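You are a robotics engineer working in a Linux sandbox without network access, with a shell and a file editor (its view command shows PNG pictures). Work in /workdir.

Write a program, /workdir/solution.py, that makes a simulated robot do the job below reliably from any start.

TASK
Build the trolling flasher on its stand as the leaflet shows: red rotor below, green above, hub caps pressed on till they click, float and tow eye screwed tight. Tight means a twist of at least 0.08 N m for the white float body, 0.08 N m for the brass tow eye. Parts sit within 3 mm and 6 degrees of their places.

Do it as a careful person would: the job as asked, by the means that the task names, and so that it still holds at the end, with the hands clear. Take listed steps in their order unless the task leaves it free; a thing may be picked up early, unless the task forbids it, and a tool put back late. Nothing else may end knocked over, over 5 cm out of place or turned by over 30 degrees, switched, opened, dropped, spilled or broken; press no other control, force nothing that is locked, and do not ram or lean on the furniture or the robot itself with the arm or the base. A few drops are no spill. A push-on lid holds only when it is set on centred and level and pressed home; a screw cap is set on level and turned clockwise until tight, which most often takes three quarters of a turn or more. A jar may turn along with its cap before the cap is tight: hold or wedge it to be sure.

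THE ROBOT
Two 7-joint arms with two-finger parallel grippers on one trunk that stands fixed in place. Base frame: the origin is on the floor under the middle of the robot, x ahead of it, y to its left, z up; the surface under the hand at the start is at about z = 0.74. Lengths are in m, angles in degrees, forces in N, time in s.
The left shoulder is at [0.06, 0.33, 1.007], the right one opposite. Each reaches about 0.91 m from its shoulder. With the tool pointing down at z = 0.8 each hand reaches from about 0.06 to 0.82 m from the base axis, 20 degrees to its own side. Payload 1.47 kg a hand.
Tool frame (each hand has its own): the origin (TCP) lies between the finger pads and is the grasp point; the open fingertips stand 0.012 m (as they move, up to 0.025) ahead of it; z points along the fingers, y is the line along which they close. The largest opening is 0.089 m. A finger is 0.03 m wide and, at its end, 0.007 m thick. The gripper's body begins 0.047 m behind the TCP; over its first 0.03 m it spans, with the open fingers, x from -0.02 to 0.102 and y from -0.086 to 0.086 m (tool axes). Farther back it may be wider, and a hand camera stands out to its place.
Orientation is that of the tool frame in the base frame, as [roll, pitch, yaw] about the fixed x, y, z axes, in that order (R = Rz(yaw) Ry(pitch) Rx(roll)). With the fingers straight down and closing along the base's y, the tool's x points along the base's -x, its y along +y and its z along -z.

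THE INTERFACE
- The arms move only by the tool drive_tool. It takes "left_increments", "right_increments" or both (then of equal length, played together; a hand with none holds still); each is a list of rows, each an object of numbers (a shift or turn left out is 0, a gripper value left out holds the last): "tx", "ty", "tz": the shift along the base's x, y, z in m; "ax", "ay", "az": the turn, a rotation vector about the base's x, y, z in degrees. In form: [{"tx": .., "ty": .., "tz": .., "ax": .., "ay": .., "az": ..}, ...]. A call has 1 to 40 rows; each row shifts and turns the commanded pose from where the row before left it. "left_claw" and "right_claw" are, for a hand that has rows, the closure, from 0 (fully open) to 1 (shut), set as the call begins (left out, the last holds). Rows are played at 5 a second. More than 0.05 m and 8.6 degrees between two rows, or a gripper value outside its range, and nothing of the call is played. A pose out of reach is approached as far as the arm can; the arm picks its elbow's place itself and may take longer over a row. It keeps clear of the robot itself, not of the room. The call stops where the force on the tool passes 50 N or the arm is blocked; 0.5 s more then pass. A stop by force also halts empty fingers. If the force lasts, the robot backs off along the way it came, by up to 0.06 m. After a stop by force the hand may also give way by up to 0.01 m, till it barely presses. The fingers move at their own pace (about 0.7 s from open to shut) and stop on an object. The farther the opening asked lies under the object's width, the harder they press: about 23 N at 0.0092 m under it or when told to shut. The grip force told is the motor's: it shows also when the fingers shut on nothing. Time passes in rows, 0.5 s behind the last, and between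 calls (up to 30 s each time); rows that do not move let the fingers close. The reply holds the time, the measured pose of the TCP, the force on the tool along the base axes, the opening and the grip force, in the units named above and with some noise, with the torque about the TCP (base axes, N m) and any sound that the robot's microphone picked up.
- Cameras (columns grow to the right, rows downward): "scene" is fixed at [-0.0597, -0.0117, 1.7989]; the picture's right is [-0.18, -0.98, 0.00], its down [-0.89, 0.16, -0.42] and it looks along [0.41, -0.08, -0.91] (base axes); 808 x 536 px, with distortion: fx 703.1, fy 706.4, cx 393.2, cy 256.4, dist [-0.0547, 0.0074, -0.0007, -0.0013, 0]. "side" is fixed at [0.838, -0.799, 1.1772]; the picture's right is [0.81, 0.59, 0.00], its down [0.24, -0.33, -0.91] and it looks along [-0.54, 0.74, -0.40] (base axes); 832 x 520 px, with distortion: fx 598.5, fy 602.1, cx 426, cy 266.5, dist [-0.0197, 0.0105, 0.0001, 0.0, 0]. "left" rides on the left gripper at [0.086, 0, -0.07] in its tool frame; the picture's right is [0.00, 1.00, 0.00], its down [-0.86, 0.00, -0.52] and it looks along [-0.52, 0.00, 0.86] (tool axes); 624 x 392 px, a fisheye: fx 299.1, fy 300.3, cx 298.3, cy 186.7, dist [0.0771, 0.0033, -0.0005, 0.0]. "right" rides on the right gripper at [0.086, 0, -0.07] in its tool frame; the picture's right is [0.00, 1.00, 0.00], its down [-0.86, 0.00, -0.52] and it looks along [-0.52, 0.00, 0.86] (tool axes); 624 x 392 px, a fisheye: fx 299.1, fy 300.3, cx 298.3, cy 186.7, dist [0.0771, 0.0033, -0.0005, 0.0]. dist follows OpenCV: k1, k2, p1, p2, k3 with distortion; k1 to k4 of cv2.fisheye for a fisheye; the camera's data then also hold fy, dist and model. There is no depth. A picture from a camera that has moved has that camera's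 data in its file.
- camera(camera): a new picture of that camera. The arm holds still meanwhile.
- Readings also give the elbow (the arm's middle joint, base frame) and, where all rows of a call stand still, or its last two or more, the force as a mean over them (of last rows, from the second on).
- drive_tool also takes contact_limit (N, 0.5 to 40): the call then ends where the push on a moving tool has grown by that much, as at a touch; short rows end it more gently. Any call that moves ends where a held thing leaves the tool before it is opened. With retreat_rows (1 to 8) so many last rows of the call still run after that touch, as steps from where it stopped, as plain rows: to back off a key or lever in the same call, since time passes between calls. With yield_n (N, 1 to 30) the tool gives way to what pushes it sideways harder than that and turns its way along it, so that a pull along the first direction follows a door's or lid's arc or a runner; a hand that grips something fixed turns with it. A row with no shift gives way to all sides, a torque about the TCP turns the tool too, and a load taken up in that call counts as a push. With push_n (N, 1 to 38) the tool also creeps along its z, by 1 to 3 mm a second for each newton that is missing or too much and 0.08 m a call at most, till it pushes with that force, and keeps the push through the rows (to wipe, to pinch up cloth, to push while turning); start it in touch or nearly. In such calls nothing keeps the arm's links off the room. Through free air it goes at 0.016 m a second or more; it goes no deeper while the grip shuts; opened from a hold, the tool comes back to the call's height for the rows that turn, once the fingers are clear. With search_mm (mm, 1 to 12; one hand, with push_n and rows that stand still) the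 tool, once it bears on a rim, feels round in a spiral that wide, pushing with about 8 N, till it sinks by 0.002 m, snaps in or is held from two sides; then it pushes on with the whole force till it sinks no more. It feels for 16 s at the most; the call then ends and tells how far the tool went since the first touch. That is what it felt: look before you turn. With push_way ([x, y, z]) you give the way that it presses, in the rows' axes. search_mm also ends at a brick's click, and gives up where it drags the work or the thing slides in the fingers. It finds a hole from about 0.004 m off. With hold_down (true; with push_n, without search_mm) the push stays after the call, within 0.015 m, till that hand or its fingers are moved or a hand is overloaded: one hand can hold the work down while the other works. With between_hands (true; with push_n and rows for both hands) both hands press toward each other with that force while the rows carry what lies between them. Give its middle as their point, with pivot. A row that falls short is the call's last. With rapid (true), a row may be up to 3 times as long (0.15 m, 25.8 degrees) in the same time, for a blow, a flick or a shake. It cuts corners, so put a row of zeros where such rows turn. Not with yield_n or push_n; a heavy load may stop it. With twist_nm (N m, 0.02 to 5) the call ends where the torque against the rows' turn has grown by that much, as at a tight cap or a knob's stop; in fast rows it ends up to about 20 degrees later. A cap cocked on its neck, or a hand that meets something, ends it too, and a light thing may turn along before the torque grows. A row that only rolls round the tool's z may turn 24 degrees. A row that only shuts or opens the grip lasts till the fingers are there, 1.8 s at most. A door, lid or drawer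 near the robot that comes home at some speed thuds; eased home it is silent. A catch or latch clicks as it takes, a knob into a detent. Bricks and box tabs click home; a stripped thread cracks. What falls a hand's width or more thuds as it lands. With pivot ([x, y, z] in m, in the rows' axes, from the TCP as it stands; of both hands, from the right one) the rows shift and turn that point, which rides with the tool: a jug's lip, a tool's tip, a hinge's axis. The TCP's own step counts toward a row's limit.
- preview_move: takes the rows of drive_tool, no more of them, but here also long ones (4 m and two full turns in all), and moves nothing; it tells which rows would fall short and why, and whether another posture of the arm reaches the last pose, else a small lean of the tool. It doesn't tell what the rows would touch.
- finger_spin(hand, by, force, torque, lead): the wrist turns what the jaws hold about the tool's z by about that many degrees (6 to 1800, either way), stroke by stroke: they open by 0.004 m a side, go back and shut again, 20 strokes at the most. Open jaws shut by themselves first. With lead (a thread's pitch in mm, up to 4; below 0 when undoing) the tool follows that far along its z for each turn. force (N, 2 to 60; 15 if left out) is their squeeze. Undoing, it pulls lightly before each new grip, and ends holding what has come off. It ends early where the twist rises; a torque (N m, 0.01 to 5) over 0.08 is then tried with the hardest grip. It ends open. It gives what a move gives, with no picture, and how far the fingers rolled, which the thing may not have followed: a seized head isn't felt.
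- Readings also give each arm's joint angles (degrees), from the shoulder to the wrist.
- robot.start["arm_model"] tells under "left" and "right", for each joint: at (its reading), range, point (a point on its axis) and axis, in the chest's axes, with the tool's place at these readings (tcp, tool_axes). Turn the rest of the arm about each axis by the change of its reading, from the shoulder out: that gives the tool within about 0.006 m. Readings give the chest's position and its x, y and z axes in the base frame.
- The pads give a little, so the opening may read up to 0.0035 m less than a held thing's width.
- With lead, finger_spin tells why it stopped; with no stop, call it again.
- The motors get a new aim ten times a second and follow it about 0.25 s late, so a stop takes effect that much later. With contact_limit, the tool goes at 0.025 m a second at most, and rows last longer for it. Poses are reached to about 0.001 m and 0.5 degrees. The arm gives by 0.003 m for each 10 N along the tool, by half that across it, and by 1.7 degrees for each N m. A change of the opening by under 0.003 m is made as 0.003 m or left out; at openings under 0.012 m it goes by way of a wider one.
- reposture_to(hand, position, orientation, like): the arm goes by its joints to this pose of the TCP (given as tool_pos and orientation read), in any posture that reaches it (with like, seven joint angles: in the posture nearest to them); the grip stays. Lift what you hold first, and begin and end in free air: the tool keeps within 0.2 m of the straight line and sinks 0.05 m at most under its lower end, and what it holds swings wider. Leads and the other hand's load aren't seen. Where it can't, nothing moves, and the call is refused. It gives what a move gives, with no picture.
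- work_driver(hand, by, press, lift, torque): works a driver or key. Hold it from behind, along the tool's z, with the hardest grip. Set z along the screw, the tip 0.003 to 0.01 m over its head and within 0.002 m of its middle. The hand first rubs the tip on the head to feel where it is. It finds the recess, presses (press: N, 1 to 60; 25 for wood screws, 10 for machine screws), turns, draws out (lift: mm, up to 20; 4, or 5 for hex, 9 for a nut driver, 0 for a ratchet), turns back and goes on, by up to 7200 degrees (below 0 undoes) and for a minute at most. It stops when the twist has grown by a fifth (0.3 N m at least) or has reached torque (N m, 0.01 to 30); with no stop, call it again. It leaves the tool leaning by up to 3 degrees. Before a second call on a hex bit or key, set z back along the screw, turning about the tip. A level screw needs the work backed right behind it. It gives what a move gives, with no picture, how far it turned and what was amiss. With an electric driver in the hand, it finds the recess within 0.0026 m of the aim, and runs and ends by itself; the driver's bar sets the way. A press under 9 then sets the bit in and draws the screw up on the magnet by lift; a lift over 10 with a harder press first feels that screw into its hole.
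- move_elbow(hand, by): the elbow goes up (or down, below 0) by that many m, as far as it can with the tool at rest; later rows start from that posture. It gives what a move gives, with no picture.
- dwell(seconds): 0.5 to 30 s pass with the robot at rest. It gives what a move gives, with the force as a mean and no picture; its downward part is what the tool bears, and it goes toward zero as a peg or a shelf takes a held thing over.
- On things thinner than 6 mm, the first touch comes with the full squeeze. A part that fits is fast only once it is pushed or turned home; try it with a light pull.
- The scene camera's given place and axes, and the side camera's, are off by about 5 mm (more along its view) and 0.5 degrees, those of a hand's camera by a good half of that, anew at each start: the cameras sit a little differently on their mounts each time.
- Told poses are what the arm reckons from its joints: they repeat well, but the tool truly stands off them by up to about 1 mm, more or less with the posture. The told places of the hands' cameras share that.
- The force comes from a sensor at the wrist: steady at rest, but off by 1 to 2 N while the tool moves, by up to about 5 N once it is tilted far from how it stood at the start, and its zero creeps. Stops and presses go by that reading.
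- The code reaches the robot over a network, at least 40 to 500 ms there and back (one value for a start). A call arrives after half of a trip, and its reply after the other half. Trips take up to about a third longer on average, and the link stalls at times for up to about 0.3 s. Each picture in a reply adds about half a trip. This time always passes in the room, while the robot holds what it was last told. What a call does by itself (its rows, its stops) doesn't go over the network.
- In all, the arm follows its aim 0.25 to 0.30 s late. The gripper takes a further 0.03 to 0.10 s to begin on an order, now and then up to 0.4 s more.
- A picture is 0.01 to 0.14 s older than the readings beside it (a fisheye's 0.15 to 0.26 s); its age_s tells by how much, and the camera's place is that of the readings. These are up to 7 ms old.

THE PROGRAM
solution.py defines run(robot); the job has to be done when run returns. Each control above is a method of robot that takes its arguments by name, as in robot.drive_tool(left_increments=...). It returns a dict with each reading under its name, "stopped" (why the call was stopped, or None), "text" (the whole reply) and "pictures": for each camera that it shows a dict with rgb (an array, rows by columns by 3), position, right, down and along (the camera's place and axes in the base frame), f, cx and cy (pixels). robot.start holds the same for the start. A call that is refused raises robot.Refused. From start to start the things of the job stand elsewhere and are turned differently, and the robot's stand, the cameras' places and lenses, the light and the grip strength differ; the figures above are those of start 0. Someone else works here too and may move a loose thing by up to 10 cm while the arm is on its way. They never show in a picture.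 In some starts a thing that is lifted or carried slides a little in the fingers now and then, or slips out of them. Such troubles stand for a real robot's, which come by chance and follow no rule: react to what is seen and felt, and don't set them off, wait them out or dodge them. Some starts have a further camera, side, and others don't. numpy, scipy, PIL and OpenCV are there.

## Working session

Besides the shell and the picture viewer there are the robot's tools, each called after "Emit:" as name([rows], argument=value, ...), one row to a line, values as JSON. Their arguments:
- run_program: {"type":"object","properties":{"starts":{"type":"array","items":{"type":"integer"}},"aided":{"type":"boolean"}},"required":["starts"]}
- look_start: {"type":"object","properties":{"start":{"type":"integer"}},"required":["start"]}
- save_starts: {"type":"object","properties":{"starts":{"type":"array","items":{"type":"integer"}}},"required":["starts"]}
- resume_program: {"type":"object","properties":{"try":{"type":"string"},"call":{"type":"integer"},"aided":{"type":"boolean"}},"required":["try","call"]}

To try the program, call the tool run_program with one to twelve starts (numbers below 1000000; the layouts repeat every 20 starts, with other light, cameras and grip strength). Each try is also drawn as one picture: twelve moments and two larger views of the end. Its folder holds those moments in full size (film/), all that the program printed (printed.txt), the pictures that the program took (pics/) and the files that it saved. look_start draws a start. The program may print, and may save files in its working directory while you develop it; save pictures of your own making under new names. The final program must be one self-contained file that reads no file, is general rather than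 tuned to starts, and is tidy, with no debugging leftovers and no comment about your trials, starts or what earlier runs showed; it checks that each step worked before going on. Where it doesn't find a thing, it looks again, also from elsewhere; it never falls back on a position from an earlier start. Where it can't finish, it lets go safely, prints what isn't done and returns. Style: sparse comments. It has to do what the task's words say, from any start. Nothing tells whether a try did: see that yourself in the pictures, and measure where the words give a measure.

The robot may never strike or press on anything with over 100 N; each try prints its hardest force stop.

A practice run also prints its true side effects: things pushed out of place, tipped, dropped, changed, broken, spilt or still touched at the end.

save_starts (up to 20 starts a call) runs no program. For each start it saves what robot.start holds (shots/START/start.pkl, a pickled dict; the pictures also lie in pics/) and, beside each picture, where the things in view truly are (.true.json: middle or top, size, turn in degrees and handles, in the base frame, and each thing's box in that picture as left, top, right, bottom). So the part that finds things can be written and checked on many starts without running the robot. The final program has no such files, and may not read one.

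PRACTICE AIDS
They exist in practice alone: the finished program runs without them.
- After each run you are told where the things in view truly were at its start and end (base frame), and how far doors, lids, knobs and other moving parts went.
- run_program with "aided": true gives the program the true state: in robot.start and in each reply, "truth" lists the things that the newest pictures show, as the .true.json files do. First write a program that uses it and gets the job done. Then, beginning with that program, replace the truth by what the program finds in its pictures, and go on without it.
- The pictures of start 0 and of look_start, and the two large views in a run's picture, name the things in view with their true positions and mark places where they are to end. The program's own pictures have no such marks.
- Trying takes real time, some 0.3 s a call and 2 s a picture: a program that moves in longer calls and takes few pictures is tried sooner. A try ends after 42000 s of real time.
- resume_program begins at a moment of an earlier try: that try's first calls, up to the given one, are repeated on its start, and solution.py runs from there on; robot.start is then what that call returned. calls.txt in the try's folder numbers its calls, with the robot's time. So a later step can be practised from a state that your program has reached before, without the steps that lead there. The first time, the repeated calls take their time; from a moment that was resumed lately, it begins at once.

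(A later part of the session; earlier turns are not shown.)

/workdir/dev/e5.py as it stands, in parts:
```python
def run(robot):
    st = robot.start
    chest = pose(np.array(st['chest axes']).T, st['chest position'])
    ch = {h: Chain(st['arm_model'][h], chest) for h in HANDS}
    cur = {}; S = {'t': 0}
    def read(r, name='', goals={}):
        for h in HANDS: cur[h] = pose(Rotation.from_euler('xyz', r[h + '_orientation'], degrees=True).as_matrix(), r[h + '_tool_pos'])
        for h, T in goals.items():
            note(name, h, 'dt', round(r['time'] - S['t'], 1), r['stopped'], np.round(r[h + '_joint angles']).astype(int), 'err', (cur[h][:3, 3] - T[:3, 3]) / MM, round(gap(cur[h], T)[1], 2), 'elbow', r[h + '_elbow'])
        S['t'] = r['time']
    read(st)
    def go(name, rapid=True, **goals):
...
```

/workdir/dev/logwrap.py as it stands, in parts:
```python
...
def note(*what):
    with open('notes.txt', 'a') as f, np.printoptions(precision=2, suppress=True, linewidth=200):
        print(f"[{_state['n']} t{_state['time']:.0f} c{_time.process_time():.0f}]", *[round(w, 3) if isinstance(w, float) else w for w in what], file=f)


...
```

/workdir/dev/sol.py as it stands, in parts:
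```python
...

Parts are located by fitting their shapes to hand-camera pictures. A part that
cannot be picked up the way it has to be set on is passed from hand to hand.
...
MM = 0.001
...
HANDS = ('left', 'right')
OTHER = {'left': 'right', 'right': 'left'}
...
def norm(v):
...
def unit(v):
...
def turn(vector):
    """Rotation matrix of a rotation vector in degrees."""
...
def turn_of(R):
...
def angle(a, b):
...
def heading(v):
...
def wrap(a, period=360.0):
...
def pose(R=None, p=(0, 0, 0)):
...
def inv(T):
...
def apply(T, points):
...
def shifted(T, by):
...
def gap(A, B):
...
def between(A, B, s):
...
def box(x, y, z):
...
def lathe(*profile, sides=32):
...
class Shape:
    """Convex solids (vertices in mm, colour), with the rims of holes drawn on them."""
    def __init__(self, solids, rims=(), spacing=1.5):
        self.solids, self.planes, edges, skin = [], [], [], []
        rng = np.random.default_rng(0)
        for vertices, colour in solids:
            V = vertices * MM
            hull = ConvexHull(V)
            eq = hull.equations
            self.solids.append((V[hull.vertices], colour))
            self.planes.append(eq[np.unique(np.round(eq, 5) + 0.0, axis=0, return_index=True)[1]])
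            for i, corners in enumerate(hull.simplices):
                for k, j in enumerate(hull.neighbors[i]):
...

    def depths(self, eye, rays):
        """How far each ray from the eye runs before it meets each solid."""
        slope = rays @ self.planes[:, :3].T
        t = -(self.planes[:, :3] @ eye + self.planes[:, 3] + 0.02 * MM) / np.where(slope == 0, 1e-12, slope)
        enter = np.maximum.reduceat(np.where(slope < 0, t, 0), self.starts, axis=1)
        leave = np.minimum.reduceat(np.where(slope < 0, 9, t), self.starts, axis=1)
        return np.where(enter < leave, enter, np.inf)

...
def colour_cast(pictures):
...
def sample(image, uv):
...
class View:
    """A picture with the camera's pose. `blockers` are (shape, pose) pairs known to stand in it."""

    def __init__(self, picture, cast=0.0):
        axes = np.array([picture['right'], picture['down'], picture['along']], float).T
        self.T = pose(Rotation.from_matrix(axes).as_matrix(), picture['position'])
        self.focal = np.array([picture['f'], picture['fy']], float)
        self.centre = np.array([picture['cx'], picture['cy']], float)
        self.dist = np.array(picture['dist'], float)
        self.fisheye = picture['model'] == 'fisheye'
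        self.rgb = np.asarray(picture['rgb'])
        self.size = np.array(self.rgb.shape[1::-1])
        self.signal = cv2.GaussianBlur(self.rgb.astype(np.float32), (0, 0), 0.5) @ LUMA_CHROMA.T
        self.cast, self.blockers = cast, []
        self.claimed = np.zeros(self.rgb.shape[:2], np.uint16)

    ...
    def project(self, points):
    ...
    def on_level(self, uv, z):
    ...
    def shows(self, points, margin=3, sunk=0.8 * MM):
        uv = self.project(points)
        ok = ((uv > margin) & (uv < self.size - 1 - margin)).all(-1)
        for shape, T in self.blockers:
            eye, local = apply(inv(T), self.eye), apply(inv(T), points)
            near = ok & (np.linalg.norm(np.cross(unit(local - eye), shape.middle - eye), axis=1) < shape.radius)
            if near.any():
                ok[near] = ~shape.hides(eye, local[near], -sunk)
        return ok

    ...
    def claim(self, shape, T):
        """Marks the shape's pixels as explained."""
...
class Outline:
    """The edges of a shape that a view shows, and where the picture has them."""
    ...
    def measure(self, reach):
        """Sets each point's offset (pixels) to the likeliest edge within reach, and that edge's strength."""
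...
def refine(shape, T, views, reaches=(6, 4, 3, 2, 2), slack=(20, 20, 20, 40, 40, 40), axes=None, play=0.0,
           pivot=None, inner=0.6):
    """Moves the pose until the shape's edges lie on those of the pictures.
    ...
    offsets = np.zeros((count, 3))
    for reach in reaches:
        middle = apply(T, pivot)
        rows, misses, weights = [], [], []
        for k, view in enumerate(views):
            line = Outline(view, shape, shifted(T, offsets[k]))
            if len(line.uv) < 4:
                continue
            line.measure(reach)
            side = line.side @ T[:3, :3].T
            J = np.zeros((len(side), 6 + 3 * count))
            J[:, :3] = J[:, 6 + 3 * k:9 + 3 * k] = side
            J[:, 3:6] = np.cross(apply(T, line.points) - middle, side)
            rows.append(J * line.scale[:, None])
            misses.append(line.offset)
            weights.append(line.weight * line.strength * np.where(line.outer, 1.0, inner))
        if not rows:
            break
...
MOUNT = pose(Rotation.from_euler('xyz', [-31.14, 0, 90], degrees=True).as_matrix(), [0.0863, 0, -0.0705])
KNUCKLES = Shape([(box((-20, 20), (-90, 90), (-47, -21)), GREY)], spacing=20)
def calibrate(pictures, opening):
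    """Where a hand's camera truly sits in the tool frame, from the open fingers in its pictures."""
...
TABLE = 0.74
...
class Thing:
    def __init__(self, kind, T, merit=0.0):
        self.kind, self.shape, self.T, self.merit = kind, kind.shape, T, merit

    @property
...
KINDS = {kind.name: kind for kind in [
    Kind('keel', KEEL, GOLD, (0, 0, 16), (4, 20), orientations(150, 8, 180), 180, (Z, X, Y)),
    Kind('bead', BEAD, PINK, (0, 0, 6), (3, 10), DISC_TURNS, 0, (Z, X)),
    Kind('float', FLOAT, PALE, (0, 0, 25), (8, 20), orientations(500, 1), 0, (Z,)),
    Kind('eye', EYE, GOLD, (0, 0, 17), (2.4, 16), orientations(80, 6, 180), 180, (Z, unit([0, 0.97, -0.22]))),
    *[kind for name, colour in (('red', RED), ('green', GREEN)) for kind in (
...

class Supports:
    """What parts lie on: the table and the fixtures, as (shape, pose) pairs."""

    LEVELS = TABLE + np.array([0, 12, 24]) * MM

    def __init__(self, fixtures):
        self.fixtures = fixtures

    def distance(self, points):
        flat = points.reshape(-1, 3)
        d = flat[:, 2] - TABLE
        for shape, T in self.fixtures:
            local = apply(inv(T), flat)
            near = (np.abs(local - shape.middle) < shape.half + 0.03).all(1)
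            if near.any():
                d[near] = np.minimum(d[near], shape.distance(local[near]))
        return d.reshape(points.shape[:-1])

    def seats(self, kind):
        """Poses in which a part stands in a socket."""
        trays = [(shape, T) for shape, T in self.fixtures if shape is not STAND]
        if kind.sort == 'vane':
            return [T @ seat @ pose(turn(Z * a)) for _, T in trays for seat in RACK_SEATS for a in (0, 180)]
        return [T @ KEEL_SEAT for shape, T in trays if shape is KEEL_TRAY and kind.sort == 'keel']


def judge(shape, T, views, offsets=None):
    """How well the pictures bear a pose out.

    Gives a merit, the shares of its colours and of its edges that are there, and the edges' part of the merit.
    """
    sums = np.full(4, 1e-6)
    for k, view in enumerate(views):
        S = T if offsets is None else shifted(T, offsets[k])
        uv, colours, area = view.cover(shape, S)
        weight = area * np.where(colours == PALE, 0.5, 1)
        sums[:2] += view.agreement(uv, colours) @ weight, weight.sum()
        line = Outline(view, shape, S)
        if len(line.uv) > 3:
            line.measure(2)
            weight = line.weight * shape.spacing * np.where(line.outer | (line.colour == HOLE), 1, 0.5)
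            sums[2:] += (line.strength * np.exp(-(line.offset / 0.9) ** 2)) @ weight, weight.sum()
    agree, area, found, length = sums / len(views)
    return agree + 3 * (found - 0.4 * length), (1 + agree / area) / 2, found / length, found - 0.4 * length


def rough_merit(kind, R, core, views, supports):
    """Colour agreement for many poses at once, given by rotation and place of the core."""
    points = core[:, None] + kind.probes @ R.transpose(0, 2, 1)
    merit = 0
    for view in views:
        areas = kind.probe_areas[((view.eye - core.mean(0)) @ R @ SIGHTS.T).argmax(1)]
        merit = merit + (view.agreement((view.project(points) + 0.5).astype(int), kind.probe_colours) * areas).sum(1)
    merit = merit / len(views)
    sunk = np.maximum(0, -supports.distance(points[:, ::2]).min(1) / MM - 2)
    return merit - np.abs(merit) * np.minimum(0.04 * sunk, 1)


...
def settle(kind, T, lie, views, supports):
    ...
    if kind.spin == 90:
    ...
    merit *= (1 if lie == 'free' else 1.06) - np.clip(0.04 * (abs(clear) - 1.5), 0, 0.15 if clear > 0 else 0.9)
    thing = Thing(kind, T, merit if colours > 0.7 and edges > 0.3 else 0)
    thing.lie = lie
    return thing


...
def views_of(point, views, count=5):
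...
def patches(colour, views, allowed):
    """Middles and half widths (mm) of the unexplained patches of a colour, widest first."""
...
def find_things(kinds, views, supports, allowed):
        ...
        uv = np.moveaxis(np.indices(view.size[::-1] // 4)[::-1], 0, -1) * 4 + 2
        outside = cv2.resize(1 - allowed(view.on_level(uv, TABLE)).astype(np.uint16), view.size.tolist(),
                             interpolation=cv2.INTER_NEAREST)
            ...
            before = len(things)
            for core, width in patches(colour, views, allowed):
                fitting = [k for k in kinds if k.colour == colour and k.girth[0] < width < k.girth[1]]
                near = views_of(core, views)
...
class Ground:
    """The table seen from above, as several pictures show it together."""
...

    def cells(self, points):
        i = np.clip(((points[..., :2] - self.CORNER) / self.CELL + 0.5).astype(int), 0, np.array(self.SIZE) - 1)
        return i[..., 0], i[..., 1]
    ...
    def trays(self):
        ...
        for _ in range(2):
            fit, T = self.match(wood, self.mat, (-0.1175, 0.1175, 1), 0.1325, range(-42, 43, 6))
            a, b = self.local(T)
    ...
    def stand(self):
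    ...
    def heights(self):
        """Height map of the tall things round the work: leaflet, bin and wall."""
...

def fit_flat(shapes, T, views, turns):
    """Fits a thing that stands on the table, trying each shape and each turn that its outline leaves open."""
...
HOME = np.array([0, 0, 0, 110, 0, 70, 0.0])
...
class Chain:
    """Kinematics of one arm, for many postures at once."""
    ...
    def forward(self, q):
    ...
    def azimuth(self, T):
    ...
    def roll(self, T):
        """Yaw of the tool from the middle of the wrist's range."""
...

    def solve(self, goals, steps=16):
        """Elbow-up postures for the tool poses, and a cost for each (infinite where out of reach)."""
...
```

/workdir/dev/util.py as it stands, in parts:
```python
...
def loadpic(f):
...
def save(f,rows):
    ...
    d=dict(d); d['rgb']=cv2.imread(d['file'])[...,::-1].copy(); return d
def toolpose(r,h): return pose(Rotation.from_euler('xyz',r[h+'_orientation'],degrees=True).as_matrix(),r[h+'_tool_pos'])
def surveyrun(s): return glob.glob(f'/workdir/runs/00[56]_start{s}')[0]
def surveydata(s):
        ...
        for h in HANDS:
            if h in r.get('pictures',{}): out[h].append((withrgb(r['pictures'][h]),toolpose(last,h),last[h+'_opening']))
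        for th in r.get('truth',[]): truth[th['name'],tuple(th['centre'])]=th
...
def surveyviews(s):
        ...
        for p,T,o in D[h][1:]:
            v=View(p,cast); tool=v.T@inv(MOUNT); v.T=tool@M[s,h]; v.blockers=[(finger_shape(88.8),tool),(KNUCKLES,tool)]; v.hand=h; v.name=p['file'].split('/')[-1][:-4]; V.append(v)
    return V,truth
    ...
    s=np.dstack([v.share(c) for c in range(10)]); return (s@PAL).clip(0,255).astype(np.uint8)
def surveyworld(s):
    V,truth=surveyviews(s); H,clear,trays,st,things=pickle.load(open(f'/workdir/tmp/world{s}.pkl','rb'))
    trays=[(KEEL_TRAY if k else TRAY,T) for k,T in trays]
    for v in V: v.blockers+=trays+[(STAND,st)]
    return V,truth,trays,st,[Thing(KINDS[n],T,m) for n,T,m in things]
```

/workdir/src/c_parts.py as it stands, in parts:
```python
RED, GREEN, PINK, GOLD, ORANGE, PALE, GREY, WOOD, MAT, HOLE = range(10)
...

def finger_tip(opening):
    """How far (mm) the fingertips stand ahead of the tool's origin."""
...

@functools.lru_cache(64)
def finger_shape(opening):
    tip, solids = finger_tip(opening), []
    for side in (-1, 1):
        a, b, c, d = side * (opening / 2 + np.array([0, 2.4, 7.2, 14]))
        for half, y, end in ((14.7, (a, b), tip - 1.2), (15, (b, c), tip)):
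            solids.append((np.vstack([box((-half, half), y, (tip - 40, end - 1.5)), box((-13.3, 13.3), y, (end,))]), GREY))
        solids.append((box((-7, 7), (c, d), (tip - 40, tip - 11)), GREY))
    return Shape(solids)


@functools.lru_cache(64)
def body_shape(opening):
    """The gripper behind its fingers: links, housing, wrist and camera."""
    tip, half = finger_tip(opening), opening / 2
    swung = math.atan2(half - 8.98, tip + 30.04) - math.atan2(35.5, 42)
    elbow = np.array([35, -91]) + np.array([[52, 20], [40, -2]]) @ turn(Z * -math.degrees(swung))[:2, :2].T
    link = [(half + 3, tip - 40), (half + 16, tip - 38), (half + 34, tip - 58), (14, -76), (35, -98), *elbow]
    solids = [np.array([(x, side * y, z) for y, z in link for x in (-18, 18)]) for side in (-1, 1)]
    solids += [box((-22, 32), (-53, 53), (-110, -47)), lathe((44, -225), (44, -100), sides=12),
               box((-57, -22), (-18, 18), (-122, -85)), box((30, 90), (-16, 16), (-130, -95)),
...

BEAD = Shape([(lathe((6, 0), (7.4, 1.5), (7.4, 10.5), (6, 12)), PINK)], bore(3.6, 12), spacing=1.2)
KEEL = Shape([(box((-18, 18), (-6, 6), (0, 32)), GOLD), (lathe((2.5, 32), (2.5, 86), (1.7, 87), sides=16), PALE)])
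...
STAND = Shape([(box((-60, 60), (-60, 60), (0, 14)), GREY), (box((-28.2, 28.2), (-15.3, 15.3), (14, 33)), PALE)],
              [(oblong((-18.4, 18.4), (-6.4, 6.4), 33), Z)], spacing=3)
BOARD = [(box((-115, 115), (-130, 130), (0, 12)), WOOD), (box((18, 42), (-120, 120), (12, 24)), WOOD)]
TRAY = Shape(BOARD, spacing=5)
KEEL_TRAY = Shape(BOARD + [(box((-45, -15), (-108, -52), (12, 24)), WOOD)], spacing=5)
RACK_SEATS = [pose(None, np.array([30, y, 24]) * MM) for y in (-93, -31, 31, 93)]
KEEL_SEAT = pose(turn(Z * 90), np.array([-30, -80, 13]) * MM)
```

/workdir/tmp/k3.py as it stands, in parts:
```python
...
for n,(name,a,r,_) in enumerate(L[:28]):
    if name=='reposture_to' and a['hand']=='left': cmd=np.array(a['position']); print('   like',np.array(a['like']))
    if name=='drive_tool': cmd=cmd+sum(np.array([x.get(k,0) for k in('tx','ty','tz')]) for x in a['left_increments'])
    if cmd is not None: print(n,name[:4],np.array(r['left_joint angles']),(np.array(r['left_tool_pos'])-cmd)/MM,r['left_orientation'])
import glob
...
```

```bash
cd /workdir && export OMP_NUM_THREADS=1
python - <<'E'
p='src/b_shape.py'; s=open(p).read()
s=s.replace('''        self.solids, self.planes, edges, skin = [], [], [], []
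''','''        self.solids, self.planes, self.rims, edges, skin = [], [], rims, [], []
''')
s=s.replace('''    def depths(self''','''    def nearest(self, points, reach):
        """Least distance of the points from the shape, up to `reach`."""
        points = points[(np.abs(points - self.middle) < self.half + max(reach, 0)).all(1)]
        return min(reach, self.distance(points).min()) if len(points) else reach

    def depths(self''')
s=s.rstrip('\n')+'''


def joined(bodies):
    """One shape out of several (shape, pose) pairs."""
    return Shape([(apply(T, v) / MM, colour) for shape, T in bodies for v, colour in shape.solids],
                 [(apply(T, loop * MM) / MM, T[:3, :3] @ side) for shape, T in bodies for loop, side in shape.rims])


'''
open(p,'w').write(s)

p='src/c_parts.py'; s=open(p).read()
i=s.index('@functools.lru_cache(64)\ndef body_shape'); j=s.index('BEAD = Shape(')
s=s[:i]+'''@functools.lru_cache(64)
def link_shape(opening):
    """The links behind the fingers, and the gripper's housing."""
    tip, half = finger_tip(opening), opening / 2
    swung = math.atan2(half - 8.98, tip + 30.04) - math.atan2(35.5, 42)
    elbow = np.array([35, -91]) + np.array([[52, 20], [40, -2]]) @ turn(Z * -math.degrees(swung))[:2, :2].T
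    link = [(half + 3, tip - 40), (half + 16, tip - 38), (half + 34, tip - 58), (14, -76), (35, -98), *elbow]
    solids = [np.array([(x, side * y, z) for y, z in link for x in (-15, 15)]) for side in (-1, 1)]
    return Shape([(vertices, GREY) for vertices in solids + [box((-22, 32), (-53, 53), (-110, -47))]], spacing=6)


def gripper(T, opening):
    opening = max(0, round(opening * 2) / 2)
    return [(finger_shape(opening), T), (link_shape(opening), T), (WRIST, T)]


WRIST = Shape([(vertices, GREY) for vertices in (
    lathe((45, -290), (45, -100), sides=12), box((-57, -22), (-18, 18), (-122, -85)), box((69, 104), (-16, 16), (-93, -57)),
    np.vstack([box((30, 45), (-7, 7), (-132, -118)), box((78, 92), (-7, 7), (-90, -76))]))], spacing=8)
'''+s[j:]
i=s.index('TRAY = Shape(BOARD'); j=s.index('RACK_SEATS')
s=s[:i]+'''TRAY = Shape(BOARD + pins((-80, 95), (-80, 45), (-25, 82)), spacing=5)
KEEL_TRAY = Shape(BOARD + pins((-80, -45), (-80, -95)) + [(box((-45, -15), (-108, -52), (12, 24)), WOOD)], spacing=5)
'''+s[j:]
s=s.replace('''def finger_tip''','''def pins(*places):
    return [(box((x - 2, x + 2), (y - 2, y + 2), (12, 17)), WOOD) for x, y in places]


def finger_tip''')
open(p,'w').write(s)

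p='src/d_view.py'; s=open(p).read()
s=s.replace("self.cast, self.blockers = cast, []","self.cast, self.hands, self.blockers = cast, [], []")
s=s.replace("for shape, T in self.blockers:","for shape, T in self.hands + self.blockers:")
s=s.replace('''"""A picture with the camera's pose. `blockers` are (shape, pose) pairs known to stand in it."""''','''"""A picture with the camera's pose. `hands` and `blockers` are (shape, pose) pairs known to stand in it."""''')
s=s.rstrip('\n')+'''

    def search(self, reach):
        """Sets the offsets by the one shift of the whole outline that lays it best on edges."""
        s = np.arange(-1.5 * reach - 2, 1.5 * reach + 2.1, 0.5)
        colours = sample(self.view.signal, self.uv[:, None] + self.across[:, None] * s[:, None])
        slope = np.linalg.norm(colours[:, 3:] - colours[:, :-3], axis=2) / (0.4 + colours[:, 2:-1, 0] / 200)
        shifts = np.mgrid[-reach:reach + 1, -reach:reach + 1].reshape(2, -1).T
        offsets = shifts @ self.across.T
        found = np.clip((slope - 3) / 15, 0, 1)[np.arange(len(slope)), ((offsets - s[0] - 0.5) * 2).astype(int)]
        merit = found @ (self.weight * np.where(self.outer | (self.colour == HOLE), 1, 0.5))
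        best = (merit * (1 - 0.1 * (shifts ** 2).sum(1) / reach ** 2)).argmax()
        self.offset, self.strength = offsets[best], found[best]


'''
open(p,'w').write(s)
p='src/e_fit.py'; s=open(p).read()
s=s.replace("            line.measure(reach)\n","            (line.search if reach > 6 else line.measure)(reach)\n")
open(p,'w').write(s)

p='src/h_arm.py'; s=open(p).read()
i=s.index("    def solve(self"); s=s[:i]+'''    def descend(self, q, goals):
        pull = np.array([0, 0, 2e-5, 0, 3e-6, 0, 0])
        for _ in range(18):
            T, points, axes = self.forward(q)
            miss = np.c_[goals[:, :3, 3] - T[:, :3, 3],
                         0.2 * Rotation.from_matrix(goals[:, :3, :3] @ T[:, :3, :3].transpose(0, 2, 1)).as_rotvec()]
            J = np.concatenate([np.cross(axes, T[:, None, :3, 3] - points), 0.2 * axes], 2)
            H = J @ J.transpose(0, 2, 1) + np.diag(pull + 1e-4)
            step = np.linalg.solve(H, J @ miss[..., None] - (10 * pull * np.radians(q))[..., None])[..., 0]
            q = q + np.degrees(step) * np.minimum(1, 0.5 / (np.abs(step).max(1, keepdims=True) + 1e-9))
            q = np.c_[np.clip(q, *self.range.T)[:, :6], wrap(q[:, 6])]
        room = np.minimum(q - self.range[:, 0], self.range[:, 1] - q)
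        cost = 2 * (np.maximum(0, 1 - room / [45, 45, 45, 25, 45, 45, 45]) ** 2).sum(1) + (q[:, 4] / 110) ** 2
        cost += 0.4 * np.maximum(0, 1 - np.abs(q[:, 5]) / 25) + np.maximum(0, 1 - q[:, 3] / 60) ** 2 * 8
        bad = (np.linalg.norm(miss, axis=1) > 0.005) | (room.min(1) < 9) | (q[:, 3] < 30)
        return q, np.where(bad, np.inf, cost)

    def solve(self, goals):
        """Elbow-up postures for the tool poses, and a cost for each (infinite where out of reach)."""
        seed = np.tile(HOME, (len(goals), 1))
        seed[:, 0] = self.sense[0] * wrap(self.azimuth(goals) - self.home_azimuth)
        seed[:, 6] = self.sense[1] * self.roll(goals)
        q, cost = self.descend(seed, goals)
        twisted = np.flatnonzero(np.abs(q[:, 4]) > 90)
        if len(twisted):
            seed = q[twisted] * [1, 1, 1, 1, 1, -1, 1] - np.sign(q[twisted, 4:5]) * [0, 0, 0, 0, 180, 0, 180]
            other, other_cost = self.descend(seed, goals[twisted])
            better = other_cost < cost[twisted]
            q[twisted[better]], cost[twisted[better]] = other[better], other_cost[better]
        return q, cost

    def posture(self, T):
        q, cost = self.solve(T[None])
        return q[0] if np.isfinite(cost[0]) else None

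    def balls(self, q):
        """Middles of the balls (of BALL_RADII) that stand for the arm and its gripper."""
        (T,), (p,), (axes,) = self.forward(q[None])
        forearm = axes[4] * np.sign(axes[4] @ (p[4] - p[3]))
        return np.vstack([(p[1] + p[2]) / 2, p[2], p[3], p[4] - np.outer([0.32, 0.24, 0.16, 0.08, 0], forearm),
                          apply(T, [[0, 0, -0.25], [0, 0, -0.17], [0, 0, -0.08], [0, 0, -0.01], [0.086, 0, -0.075]])])


BALL_RADII = np.array([70, 80, 85, 70, 65, 65, 70, 70, 55, 50, 90, 50, 30]) * MM
ARM_BALLS = np.arange(len(BALL_RADII)) < 8


'''
open(p,'w').write(s)
E
cat > src/i_hand.py <<'E'
OPEN = 88.9
STILL = [{}]


class Setback(Exception):
    """Something went wrong that another attempt may mend."""


def line(A, B, step, degrees=6.0):
    far, turned_by = gap(A, B)
    count = max(1, math.ceil(max(far / step, turned_by / degrees) - 1e-6))
    return [between(A, B, (k + 1) / count) for k in range(count)]


def backed(T, distance):
    return shifted(T, -distance * T[:3, 2])


class Hand:
    """One arm with its gripper and camera. Openings are in mm."""

    def __init__(self, rig, name, chain):
        self.rig, self.name, self.chain = rig, name, chain
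        self.mount, self.cast, self.bias = None, None, np.zeros(3)
        self.held = self.grip = self.width = None

    def read(self, reply):
        R = Rotation.from_euler('xyz', reply[self.name + '_orientation'], degrees=True).as_matrix()
        self.told = pose(R, reply[self.name + '_tool_pos'])
        self.q = np.array(reply[self.name + '_joint angles'])
        self.opening = reply[self.name + '_opening'] / MM
        self.force = np.array(reply[self.name + '_wrist_force'])
        self.moment = np.array(reply[self.name + '_moment'])

    @property
    def T(self):
        """The tool's pose, as its camera's data have it."""
        return shifted(self.told, self.bias)

    @property
    def other(self):
        return self.rig.hands[OTHER[self.name]]

    @property
    def load(self):
        """The held part, as a list of (shape, pose in the tool frame)."""
        return [(self.held.shape, self.grip)] if self.held else []

    def stance(self, T=None, q=None, opening=None):
        return Stance(self.chain, self.T if T is None else T, self.q if q is None else q,
                      self.opening if opening is None else opening, self.load)

    def call(self, name, **arguments):
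        reply = self.rig.call(name, **arguments)
        for hand in (self, self.other):
            if hand.held and (hand.opening < hand.width - 4.5 or hand is self and 'left the' in (reply['stopped'] or '')):
                kind, hand.held = hand.held, None
                raise Setback(f'the {kind.name} slipped out of the fingers')
        return reply

    def drive(self, poses, opening=None, rest=0, **options):
        """Goes through the poses. Returns why it was stopped, if it was."""
        poses = [self.T, *poses]
        rows = [dict(zip(('tx', 'ty', 'tz', 'ax', 'ay', 'az'), np.r_[B[:3, 3] - A[:3, 3], turn_of(B @ inv(A))].tolist()))
                for A, B in itertools.pairwise(poses)] + STILL * rest
        if opening is not None:
            options[self.name + '_claw'] = float(np.clip(1 - opening / OPEN, 0, 1))
        for k in range(0, len(rows), 40):
            stopped = self.call('drive_tool', **{self.name + '_increments': rows[k:k + 40]}, **options)['stopped']
            if stopped:
                note('stopped', self.name, stopped, self.force)
                return stopped
        return None

    def glide(self, goal, opening=None):
        """A straight move through free air."""
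        if self.drive(line(self.T, goal, 0.025, 8), opening) or gap(self.T, goal)[0] > 0.006:
            raise Setback(f'the {self.name} arm was held up')

    def close_in(self, goal, within=0.45 * MM, free=None):
        """Corrects the small errors that the joints leave, except along the direction `free`."""
        for _ in range(4):
            miss = goal[:3, 3] - self.T[:3, 3]
            if norm(miss if free is None else np.cross(miss, free)) < within and gap(self.T, goal)[1] < 0.6:
                return
            self.drive([between(self.T, goal, 0.85)])

    def jaws(self, opening):
        self.drive([], opening, rest=1)

    def reposture(self, T, q):
        T = shifted(T, -self.bias)
        angles = Rotation.from_matrix(T[:3, :3]).as_euler('xyz', degrees=True)
        reply = self.call('reposture_to', hand=self.name, position=T[:3, 3].tolist(), orientation=angles.tolist(),
                          like=q.tolist())
        if np.abs(self.q - q).max() > 12: note('posture off', self.q, q)
        if reply['stopped']:
            raise Setback(f'the {self.name} arm was held up')

    def look(self):
        picture = self.rig.robot.camera(camera=self.name)['pictures'][self.name]
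        if self.mount is None:
            self.mount, self.cast = calibrate([picture], self.opening + 0.8), colour_cast([picture])
        view = View(picture, self.cast)
        tool = view.T @ inv(MOUNT)
        self.bias = tool[:3, 3] - self.told[:3, 3]
        view.T, view.hand = tool @ self.mount, self
        view.hands = gripper(tool, self.opening + 0.8)[:2] + gripper(self.other.T, self.other.opening + 0.8)
        return view


class Rig:
    def __init__(self, robot):
        self.robot, start = robot, robot.start
        chest = pose(Rotation.from_matrix(np.array(start['chest axes']).T).as_matrix(), start['chest position'])
        self.hands = {name: Hand(self, name, Chain(start['arm_model'][name], chest)) for name in HANDS}
        for hand in self.hands.values():
            hand.read(start)

    def call(self, name, **arguments):
        reply = getattr(self.robot, name)(**arguments)
        for hand in self.hands.values():
            hand.read(reply)
        return reply


# --------------------------------------------------------- keeping clear

BALL_SIDES = unit([[0, 0, -1], [0.87, 0, -0.5], [0, 1, -0.1], [0.7, 0.7, -0.2], [0, -1, -0.3]])


def apart(these, those, reach):
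    """Least distance between two lists of (shape, pose), up to `reach`."""
    if not those:
        return reach
    middles, radii = np.array([apply(T, s.middle) for s, T in those]), np.array([s.radius for s, _ in those])
    for shape, T in these:
        back = inv(T)
        outside = np.linalg.norm(np.maximum(np.abs(apply(back, middles) - shape.middle) - shape.half, 0), axis=1)
        for k in np.flatnonzero(outside < radii + reach):
            other, S = those[k][0], back @ those[k][1]
            reach = other.nearest(apply(inv(S), shape.vertices), shape.nearest(apply(S, other.cloud), reach))
    return reach


class Stance:
    """The room that an arm takes up, with its gripper and what that holds."""

    def __init__(self, chain, T, q, opening, load=()):
        self.bodies = gripper(T, opening) + [(shape, T @ grip) for shape, grip in load]
        self.balls = chain.balls(q)


class Space:
    """What a hand has to keep clear of: the room, some bodies, and stances of the other arm."""

    def __init__(self, room, bodies, others=()):
        self.room, self.bodies, self.others = room, bodies, others

    def of_bodies(self, bodies, reach):
        for shape, T in bodies:
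            reach = min(reach, self.room.distance(apply(T, shape.cloud)).min())
        return apart(bodies, self.bodies, reach) if reach > -MM else reach

    def of_arms(self, stance, reach):
        points = stance.balls[ARM_BALLS, None] + (BALL_RADII[ARM_BALLS, None, None] + 0.01) * BALL_SIDES
        reach = min(reach, self.room.above(points).min())
        for other in self.others:
            gaps = np.linalg.norm(stance.balls[:, None] - other.balls, axis=2) - BALL_RADII[:, None] - BALL_RADII
            reach = min(reach, gaps[ARM_BALLS[:, None] | ARM_BALLS].min())
        return reach

    def clearance(self, stance, reach=0.012):
        reach = self.of_arms(stance, reach)
        for other in self.others:
            reach = apart(stance.bodies, other.bodies, reach + 0.006) - 0.006 if reach > -MM else reach
        return self.of_bodies(stance.bodies, reach) if reach > -MM else reach

    def route(self, hand, goal, start=None):
        """Legs to the goal: (pose, None) for a straight move, (pose, joint angles) for a move by the joints."""
        A, qa = (hand.T, hand.q) if start is None else start
        qb = hand.chain.posture(goal)
        if qb is None:
            return None
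        ends = self.clearance(hand.stance(A, qa)), self.clearance(hand.stance(goal, qb))
        if ends[1] < MM:
            return None

        def straight(P, Q, q, margin):
            return all(self.clearance(hand.stance(T, q)) > margin for T in line(P, Q, 0.012))

        def swung(qp, qq, margin):
            count = int(np.abs((qq - qp) * [1, 1, 1, 1, 0.6, 0.6, 0.4]).max() / 2.5) + 3
            qs = qp + np.linspace(0, 1, count)[:, None] * (qq - qp)
            poses = hand.chain.forward(qs)[0]
            if poses[:, 2, 3].min() < min(poses[0, 2, 3], poses[-1, 2, 3]) - 0.04:
                return False
            order = np.argsort(np.arange(1, count - 1) * 0.618 % 1) + 1
            return all(self.clearance(hand.stance(poses[k], qs[k])) > margin for k in order)

        far, turned_by = gap(A, goal)
        if far < 0.08 and turned_by < 30 and np.abs(qa - qb).max() < 45 and straight(A, goal, qb, min(ends) - 2 * MM):
            return [(goal, None)]
        tops = np.r_[0, max(A[2, 3], goal[2, 3]) + np.array([0, 0.03, 0.06, 0.1, 0.14, 0.19])]
        for top in tops:
            P, Q = (shifted(T, Z * max(0, top - T[2, 3])) for T in (A, goal))
            qs, costs = hand.chain.solve(np.array([A, P, Q]))
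            qp = qa + (qs[1] - qs[0] if np.abs(qs[1] - qs[0]).max() < 60 else 0)
            if (np.isfinite(costs[1:][P[2, 3] == A[2, 3]:]).all() and np.abs(qs[2] - qb).max() < 60
                    and swung(qp, qs[2], 0.0095) and straight(A, P, qa, min(ends[0], 0.004) - MM)
                    and straight(goal, Q, qb, min(ends[1], 0.008) - MM)):
                return [(P, None)] * (P[2, 3] > A[2, 3] + 0.002) + [(Q, qs[2])] + [(goal, None)] * (Q[2, 3] > goal[2, 3] + 0.002)
        return None


E
python - <<'E'
p='/workdir/src/g_room.py'; s=open(p).read()
i=s.index('def fit_flat')
s=s[:i]+'''def fit_flat(shape, T, views, turns):
    """Fits a thing that stands on the table, trying each of the turns that its outline leaves open."""
    near, fits = views_of(T[:3, 3], views, 6), []
    for a in turns:
        S, offsets = refine(shape, T @ pose(turn(Z * a)), near, (6, 4, 3, 2), (8, 8, 0.02, 0.01, 0.01, 8), play=0.7)
        fits.append((judge(shape, S, near, offsets)[3], pose(turn(Z * heading(S[:3, 0])), [*S[:2, 3], TABLE])))
    return max(fits, key=lambda fit: fit[0])


class Room:
    """The table with the trays and the stand that parts lie on, and the tall things round it."""

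    LEVELS = TABLE + np.array([0, 12, 24]) * MM

    def __init__(self, ground):
        self.cells = ground.cells
        self.heights, self.open = ground.heights()
        self.trays, self.stand = [], None

    def fit_trays(self, places, views):
        fits = [[fit_flat(shape, T, views, (0, 180)) for shape in (TRAY, KEEL_TRAY)] for T in places]
        gains = [holder[0] - plain[0] for plain, holder in fits]
        self.trays = [(KEEL_TRAY, fit[1][1]) if gain == max(gains) else (TRAY, fit[0][1]) for fit, gain in zip(fits, gains)]

    @property
    def fixtures(self):
        return self.trays + ([] if self.stand is None else [(STAND, self.stand)])

    def allows(self, points):
        return self.open[self.cells(points)]

    def above(self, points):
        """Roughly how far the points are from the table and the tall things."""
        height = self.heights[self.cells(points)]
        return (points[..., 2] - height) * np.where(height > TABLE, 0.5, 1)

    def support(self, points):
        """How far the points are from what parts lie on."""
        flat = points.reshape(-1, 3)
        d = flat[:, 2] - TABLE
        for shape, T in self.fixtures if d.min() < 0.06 else ():
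            local = apply(inv(T), flat)
            near = (np.abs(local - shape.middle) < shape.half + 0.025).all(1)
            if near.any():
                d[near] = np.minimum(d[near], shape.distance(local[near]))
        return d.reshape(points.shape[:-1])

    def distance(self, points):
        return np.minimum(self.above(points), self.support(points))

    def seats(self, kind):
        """Poses in which a part stands in a socket."""
        if kind.sort == 'vane':
            return [T @ seat @ pose(turn(Z * a)) for _, T in self.trays for seat in RACK_SEATS for a in (0, 180)]
        return [T @ KEEL_SEAT for shape, T in self.trays if shape is KEEL_TRAY and kind.sort == 'keel']


'''
s=s.replace("(-0.1175, 0.1175, 1), 0.1325","(-0.115, 0.115, 1), 0.13")
s=s.replace("    def cells(self, points):\n        i = np.clip(((points[..., :2] - self.CORNER) / self.CELL + 0.5).astype(int), 0, np.array(self.SIZE) - 1)","    @classmethod\n    def cells(cls, points):\n        i = np.clip(((points[..., :2] - cls.CORNER) / cls.CELL + 0.5).astype(int), 0, np.array(cls.SIZE) - 1)")
s=s.replace("        self.cells = ground.cells\n","").replace("self.open[self.cells(points)]","self.open[Ground.cells(points)]").replace("self.heights[self.cells(points)]","self.heights[Ground.cells(points)]")
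open(p,'w').write(s)
p='/workdir/src/f_find.py'; s=open(p).read()
i=s.index('class Supports'); j=s.index('def judge'); s=s[:i]+s[j:]
s=s.replace("supports.distance","room.support").replace("supports","room").replace("def find_things(kinds, views, room, allowed)","def find_things(kinds, views, room)").replace("allowed(view.on_level(uv, TABLE))","room.allows(view.on_level(uv, TABLE))").replace("in patches(colour, views, allowed):\n                fit","in patches(colour, views, room.allows):\n                fit")
s=s.replace('''    def __init__(self, kind, T, merit=0.0):
        self.kind, self.shape, self.T, self.merit = kind, kind.shape, T, merit
''','''    def __init__(self, kind, T, lie='free', merit=0.0):
        self.kind, self.shape, self.T, self.lie, self.merit = kind, kind.shape, T, lie, merit
''').replace('''    thing = Thing(kind, T, merit if colours > 0.7 and edges > 0.3 else 0)
    thing.lie = lie
    return thing''','''    return Thing(kind, T, lie, merit if colours > 0.7 and edges > 0.3 else 0)''')
open(p,'w').write(s)
p='/workdir/dev/util.py'; s=open(p).read()
i=s.index('def surveyworld'); s=s[:i]+'''def surveyworld(s):
    V,truth=surveyviews(s); room,things=load_state(f'/workdir/tmp/world{s}.pkl')
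    for v in V: v.blockers=room.fixtures
    return V,truth,room,things
'''
s=s.replace("v.blockers=[(finger_shape(88.8),tool),(KNUCKLES,tool)]","v.hands=gripper(tool,89.5)[:2]")
open(p,'w').write(s)
E
cat > dev/devtools.py <<'E'


# ---- development only
import pickle as _pickle, time as _time, traceback as _tb, os as _os
_state = {'n': 0, 'time': 0, 'file': None, 'shown': 0}
_NAMED = {**{'kind ' + n: k for n, k in KINDS.items()}, **{'shape ' + n: k.shape for n, k in KINDS.items()},
          'STAND': STAND, 'TRAY': TRAY, 'KEEL_TRAY': KEEL_TRAY}


class _P(_pickle.Pickler):
    def persistent_id(self, o):
        if isinstance(o, (Kind, Shape)):
            return next((n for n, x in _NAMED.items() if x is o), None)


class _U(_pickle.Unpickler):
    def persistent_load(self, n):
        return _NAMED[n]

    def find_class(self, module, name):
        return globals()[name] if name in ('Thing', 'Room') else super().find_class(module, name)


def _plain(o):
    if isinstance(o, (Thing, Room)): return ('@' + type(o).__name__, _plain(o.__dict__))
    if isinstance(o, dict): return {k: _plain(v) for k, v in o.items()}
    if isinstance(o, (list, tuple)): return type(o)(_plain(v) for v in o)
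    return o


def _rich(o):
    if isinstance(o, tuple) and len(o) == 2 and isinstance(o[0], str) and o[0].startswith('@'):
        x = object.__new__(globals()[o[0][1:]]); x.__dict__.update(_rich(o[1])); return x
    if isinstance(o, dict): return {k: _rich(v) for k, v in o.items()}
    if isinstance(o, (list, tuple)): return type(o)(_rich(v) for v in o)
    return o


def save_state(f, o):
    with open(f, 'wb') as h: _P(h).dump(_plain(o))


def load_state(f):
    with open(f, 'rb') as h: return _rich(_U(h).load())


def note(*what):
    with np.printoptions(precision=2, suppress=True, linewidth=200):
        text = f"[{_state['n']} t{_state['time']:.0f} c{_time.process_time():.0f}] " + ' '.join(str(round(float(w), 2) if isinstance(w, (float, np.floating)) else w) for w in what)
    text = ' '.join(text.split(' ')) if '\n' in text else ' '.join(text.split())
    if _state['file']:
        with open(_state['file'], 'a') as f: print(text, file=f)
    elif _os.environ.get('NOTES'): print(text)


def _crop(c, T, half, n, items, gamma=0.75):
    a = unit(T - c.eye); up = Z if abs(a[2]) < 0.97 else -c.T[:3, 1]; r = unit(np.cross(a, up)); d = np.cross(a, r)
    g = np.linspace(-half, half, n); A, B = np.meshgrid(g, g)
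    uv = c.project(T + A.reshape(-1, 1) * r + B.reshape(-1, 1) * d).reshape(n, n, 2).astype(np.float32)
    im = (255 * (cv2.remap(c.rgb, uv[..., 0], uv[..., 1], cv2.INTER_CUBIC) / 255.) ** gamma).astype(np.uint8)
    for k, (shape, S) in enumerate(items):
        o = Outline(c, shape, S); P = apply(S, o.points) - c.eye; P = P * (norm(T - c.eye) / (P @ a))[:, None] + c.eye - T
        for p in P:
            x, y = (p @ r + half) / (2 * half) * (n - 1), (p @ d + half) / (2 * half) * (n - 1)
            cv2.circle(im, (int(x * 16), int(y * 16)), 10, [(0, 255, 255), (255, 255, 0), (255, 255, 255)][k % 3], -1, cv2.LINE_AA, 4)
    return im


def show(name, views, items, centre, half=0.04, n=300):
    if not _state['file']: return
    im = np.hstack([_crop(v, centre, half, n, items) for v in views])
    cv2.putText(im, f"{_state['n']} {name}", (2, 12), 0, 0.45, (255, 255, 255))
    _state['shown'] += 1
    cv2.imwrite(f"show_{_state['n']:04d}_{_state['shown']:03d}_{name.replace(' ', '_')}.jpg", im[..., ::-1], [cv2.IMWRITE_JPEG_QUALITY, 92])
E
cat > dev/build.sh <<'E'
#!/bin/bash
cd /workdir; cat src/[a-z]_*.py dev/devtools.py > dev/sol.py
E
cat > tmp/d1.py <<'E'
import sys; sys.path.insert(0,'dev')
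from util import *
NAME={'red rotor hub':'red hub','green rotor hub':'green hub','red hub cap':'red cap','red leaf vane':'red vane','green leaf vane':'green vane','pink spacer bead':'bead','yellow keel weight':'keel'}
WANT={'keel':1,'bead':3,'float':1,'eye':1,'red hub':1,'green hub':1,'red cap':1,'green cap':1,'red vane':4,'green vane':4}
for s in map(int,sys.argv[1:]):
    V,truth=surveyviews(s); t0=time.process_time()
    p=loadpic(sorted(glob.glob(surveyrun(s)+'/pics/*scene.png'))[-1]); G=Ground(V+[View(p,colour_cast([p]))])
    room=Room(G); room.fit_trays(G.trays(),V); room.stand=fit_flat(STAND,G.stand(),V,(0,90))[1]
    ts=[t for t in truth if t['name']=='rigging stand'][0]
    msg=f"{s} trays {[int(sh is KEEL_TRAY) for sh,T in room.trays]} stand {wrap(heading(room.stand[:3,0])-ts['yaw'],180):.1f}"
    for v in V:
        v.blockers=room.fixtures; v.claim(STAND,room.stand)
    t1=time.process_time()
    things=find_things(list(KINDS.values()),V,room)
    print(msg,f'{t1-t0:.1f}s {time.process_time()-t1:.1f}s',{k:sum(t.kind.name==k for t in things)-n for k,n in WANT.items() if sum(t.kind.name==k for t in things)!=n})
    for t in truth:
        if t['name'] not in NAME: continue
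        c=[x for x in things if x.kind.name==NAME[t['name']]]
        if not c: continue
        x=min(c,key=lambda x:norm(apply(x.T,x.shape.middle)-t['centre'])); e=(apply(x.T,x.shape.middle)-t['centre'])/MM; tl=angle(x.T[:3,2],Z); d=tl-t['tilt']
        if x.kind.name=='bead': d=min(abs(d),abs(180-tl-t['tilt']))
        dy=wrap(heading(x.T[:3,0])-t['yaw'],x.kind.spin) if x.kind.spin and (t['tilt']<10 or x.kind.spin==360) else 0
        if norm(e)>3.5 or abs(d)>6 or abs(dy)>5: print('   BAD',x.kind.name,t['centre'],e,round(tl),t['tilt'],round(dy),round(x.merit),x.lie)
    save_state(f'tmp/world{s}.pkl',(room,things))
E
./dev/build.sh; (python tmp/d1.py 0 1 2 3 4 5 6 7 8 9 > tmp/o1 2>&1 & python tmp/d1.py 10 11 12 13 14 15 16 17 18 19 > tmp/o2 2>&1; wait); cat tmp/o1 tmp/o2
cat > tmp/h1.py <<'E'
import sys; sys.path.insert(0,'dev')
from util import *
ims=[]
for s in range(20):
    room,things=load_state(f'tmp/world{s}.pkl'); H=room.heights-TABLE
    im=np.dstack([np.clip(H/0.3,0,1)*255,room.open*90,(H>1)*255]).astype(np.uint8)
    for sh,T in room.fixtures+[(t.shape,t.T) for t in things]:
        i,j=Ground.cells(apply(T,sh.cloud)); im[i,j]=(200,200,200) if sh in (TRAY,KEEL_TRAY,STAND) else (255,255,0)
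    ims.append(np.pad(im[::-1,::-1][20:,20:-30],((1,1),(1,1),(0,0)),constant_values=255))
save('tmp/a.png',[ims[k:k+4] for k in range(0,20,4)])
E
python tmp/h1.py
```

```text
0 trays [1, 0] stand 0.2 2.7s 15.4s {}
   BAD bead [0.465, 0.258, 0.758] [-0.875 -0.322  1.438] 90 0 0 222 flat
1 trays [1, 0] stand -0.3 2.6s 15.4s {}
2 trays [1, 0] stand -0.0 2.5s 13.7s {}
   BAD green vane [0.674, -0.263, 0.752] [2.799 2.809 2.579] 17 20 2 738 free
3 trays [1, 0] stand 0.0 2.8s 15.9s {}
4 trays [1, 0] stand 0.6 2.6s 13.8s {}
5 trays [1, 0] stand -0.0 2.2s 12.3s {}
6 trays [1, 0] stand -0.1 2.1s 12.6s {}
7 trays [1, 0] stand 0.2 2.3s 14.1s {}
8 trays [1, 0] stand -0.5 2.1s 12.5s {}
9 trays [1, 0] stand 0.0 2.1s 13.5s {}
10 trays [1, 0] stand -0.3 2.7s 21.0s {'float': 1}
11 trays [1, 0] stand -0.0 2.7s 16.3s {}
12 trays [1, 0] stand -0.3 2.4s 13.7s {}
13 trays [1, 0] stand 0.5 2.5s 18.0s {}
14 trays [1, 0] stand -0.3 2.2s 14.0s {}
15 trays [1, 0] stand 0.1 2.1s 14.2s {}
16 trays [1, 0] stand -0.3 2.3s 13.1s {}
17 trays [1, 0] stand -0.2 2.3s 13.8s {}
18 trays [1, 0] stand -0.3 2.4s 13.5s {}
19 trays [1, 0] stand 0.3 2.3s 15.0s {}
   BAD bead [0.31, -0.105, 0.758] [-0.167 -0.037  0.304] 66 0 0 135 free
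```

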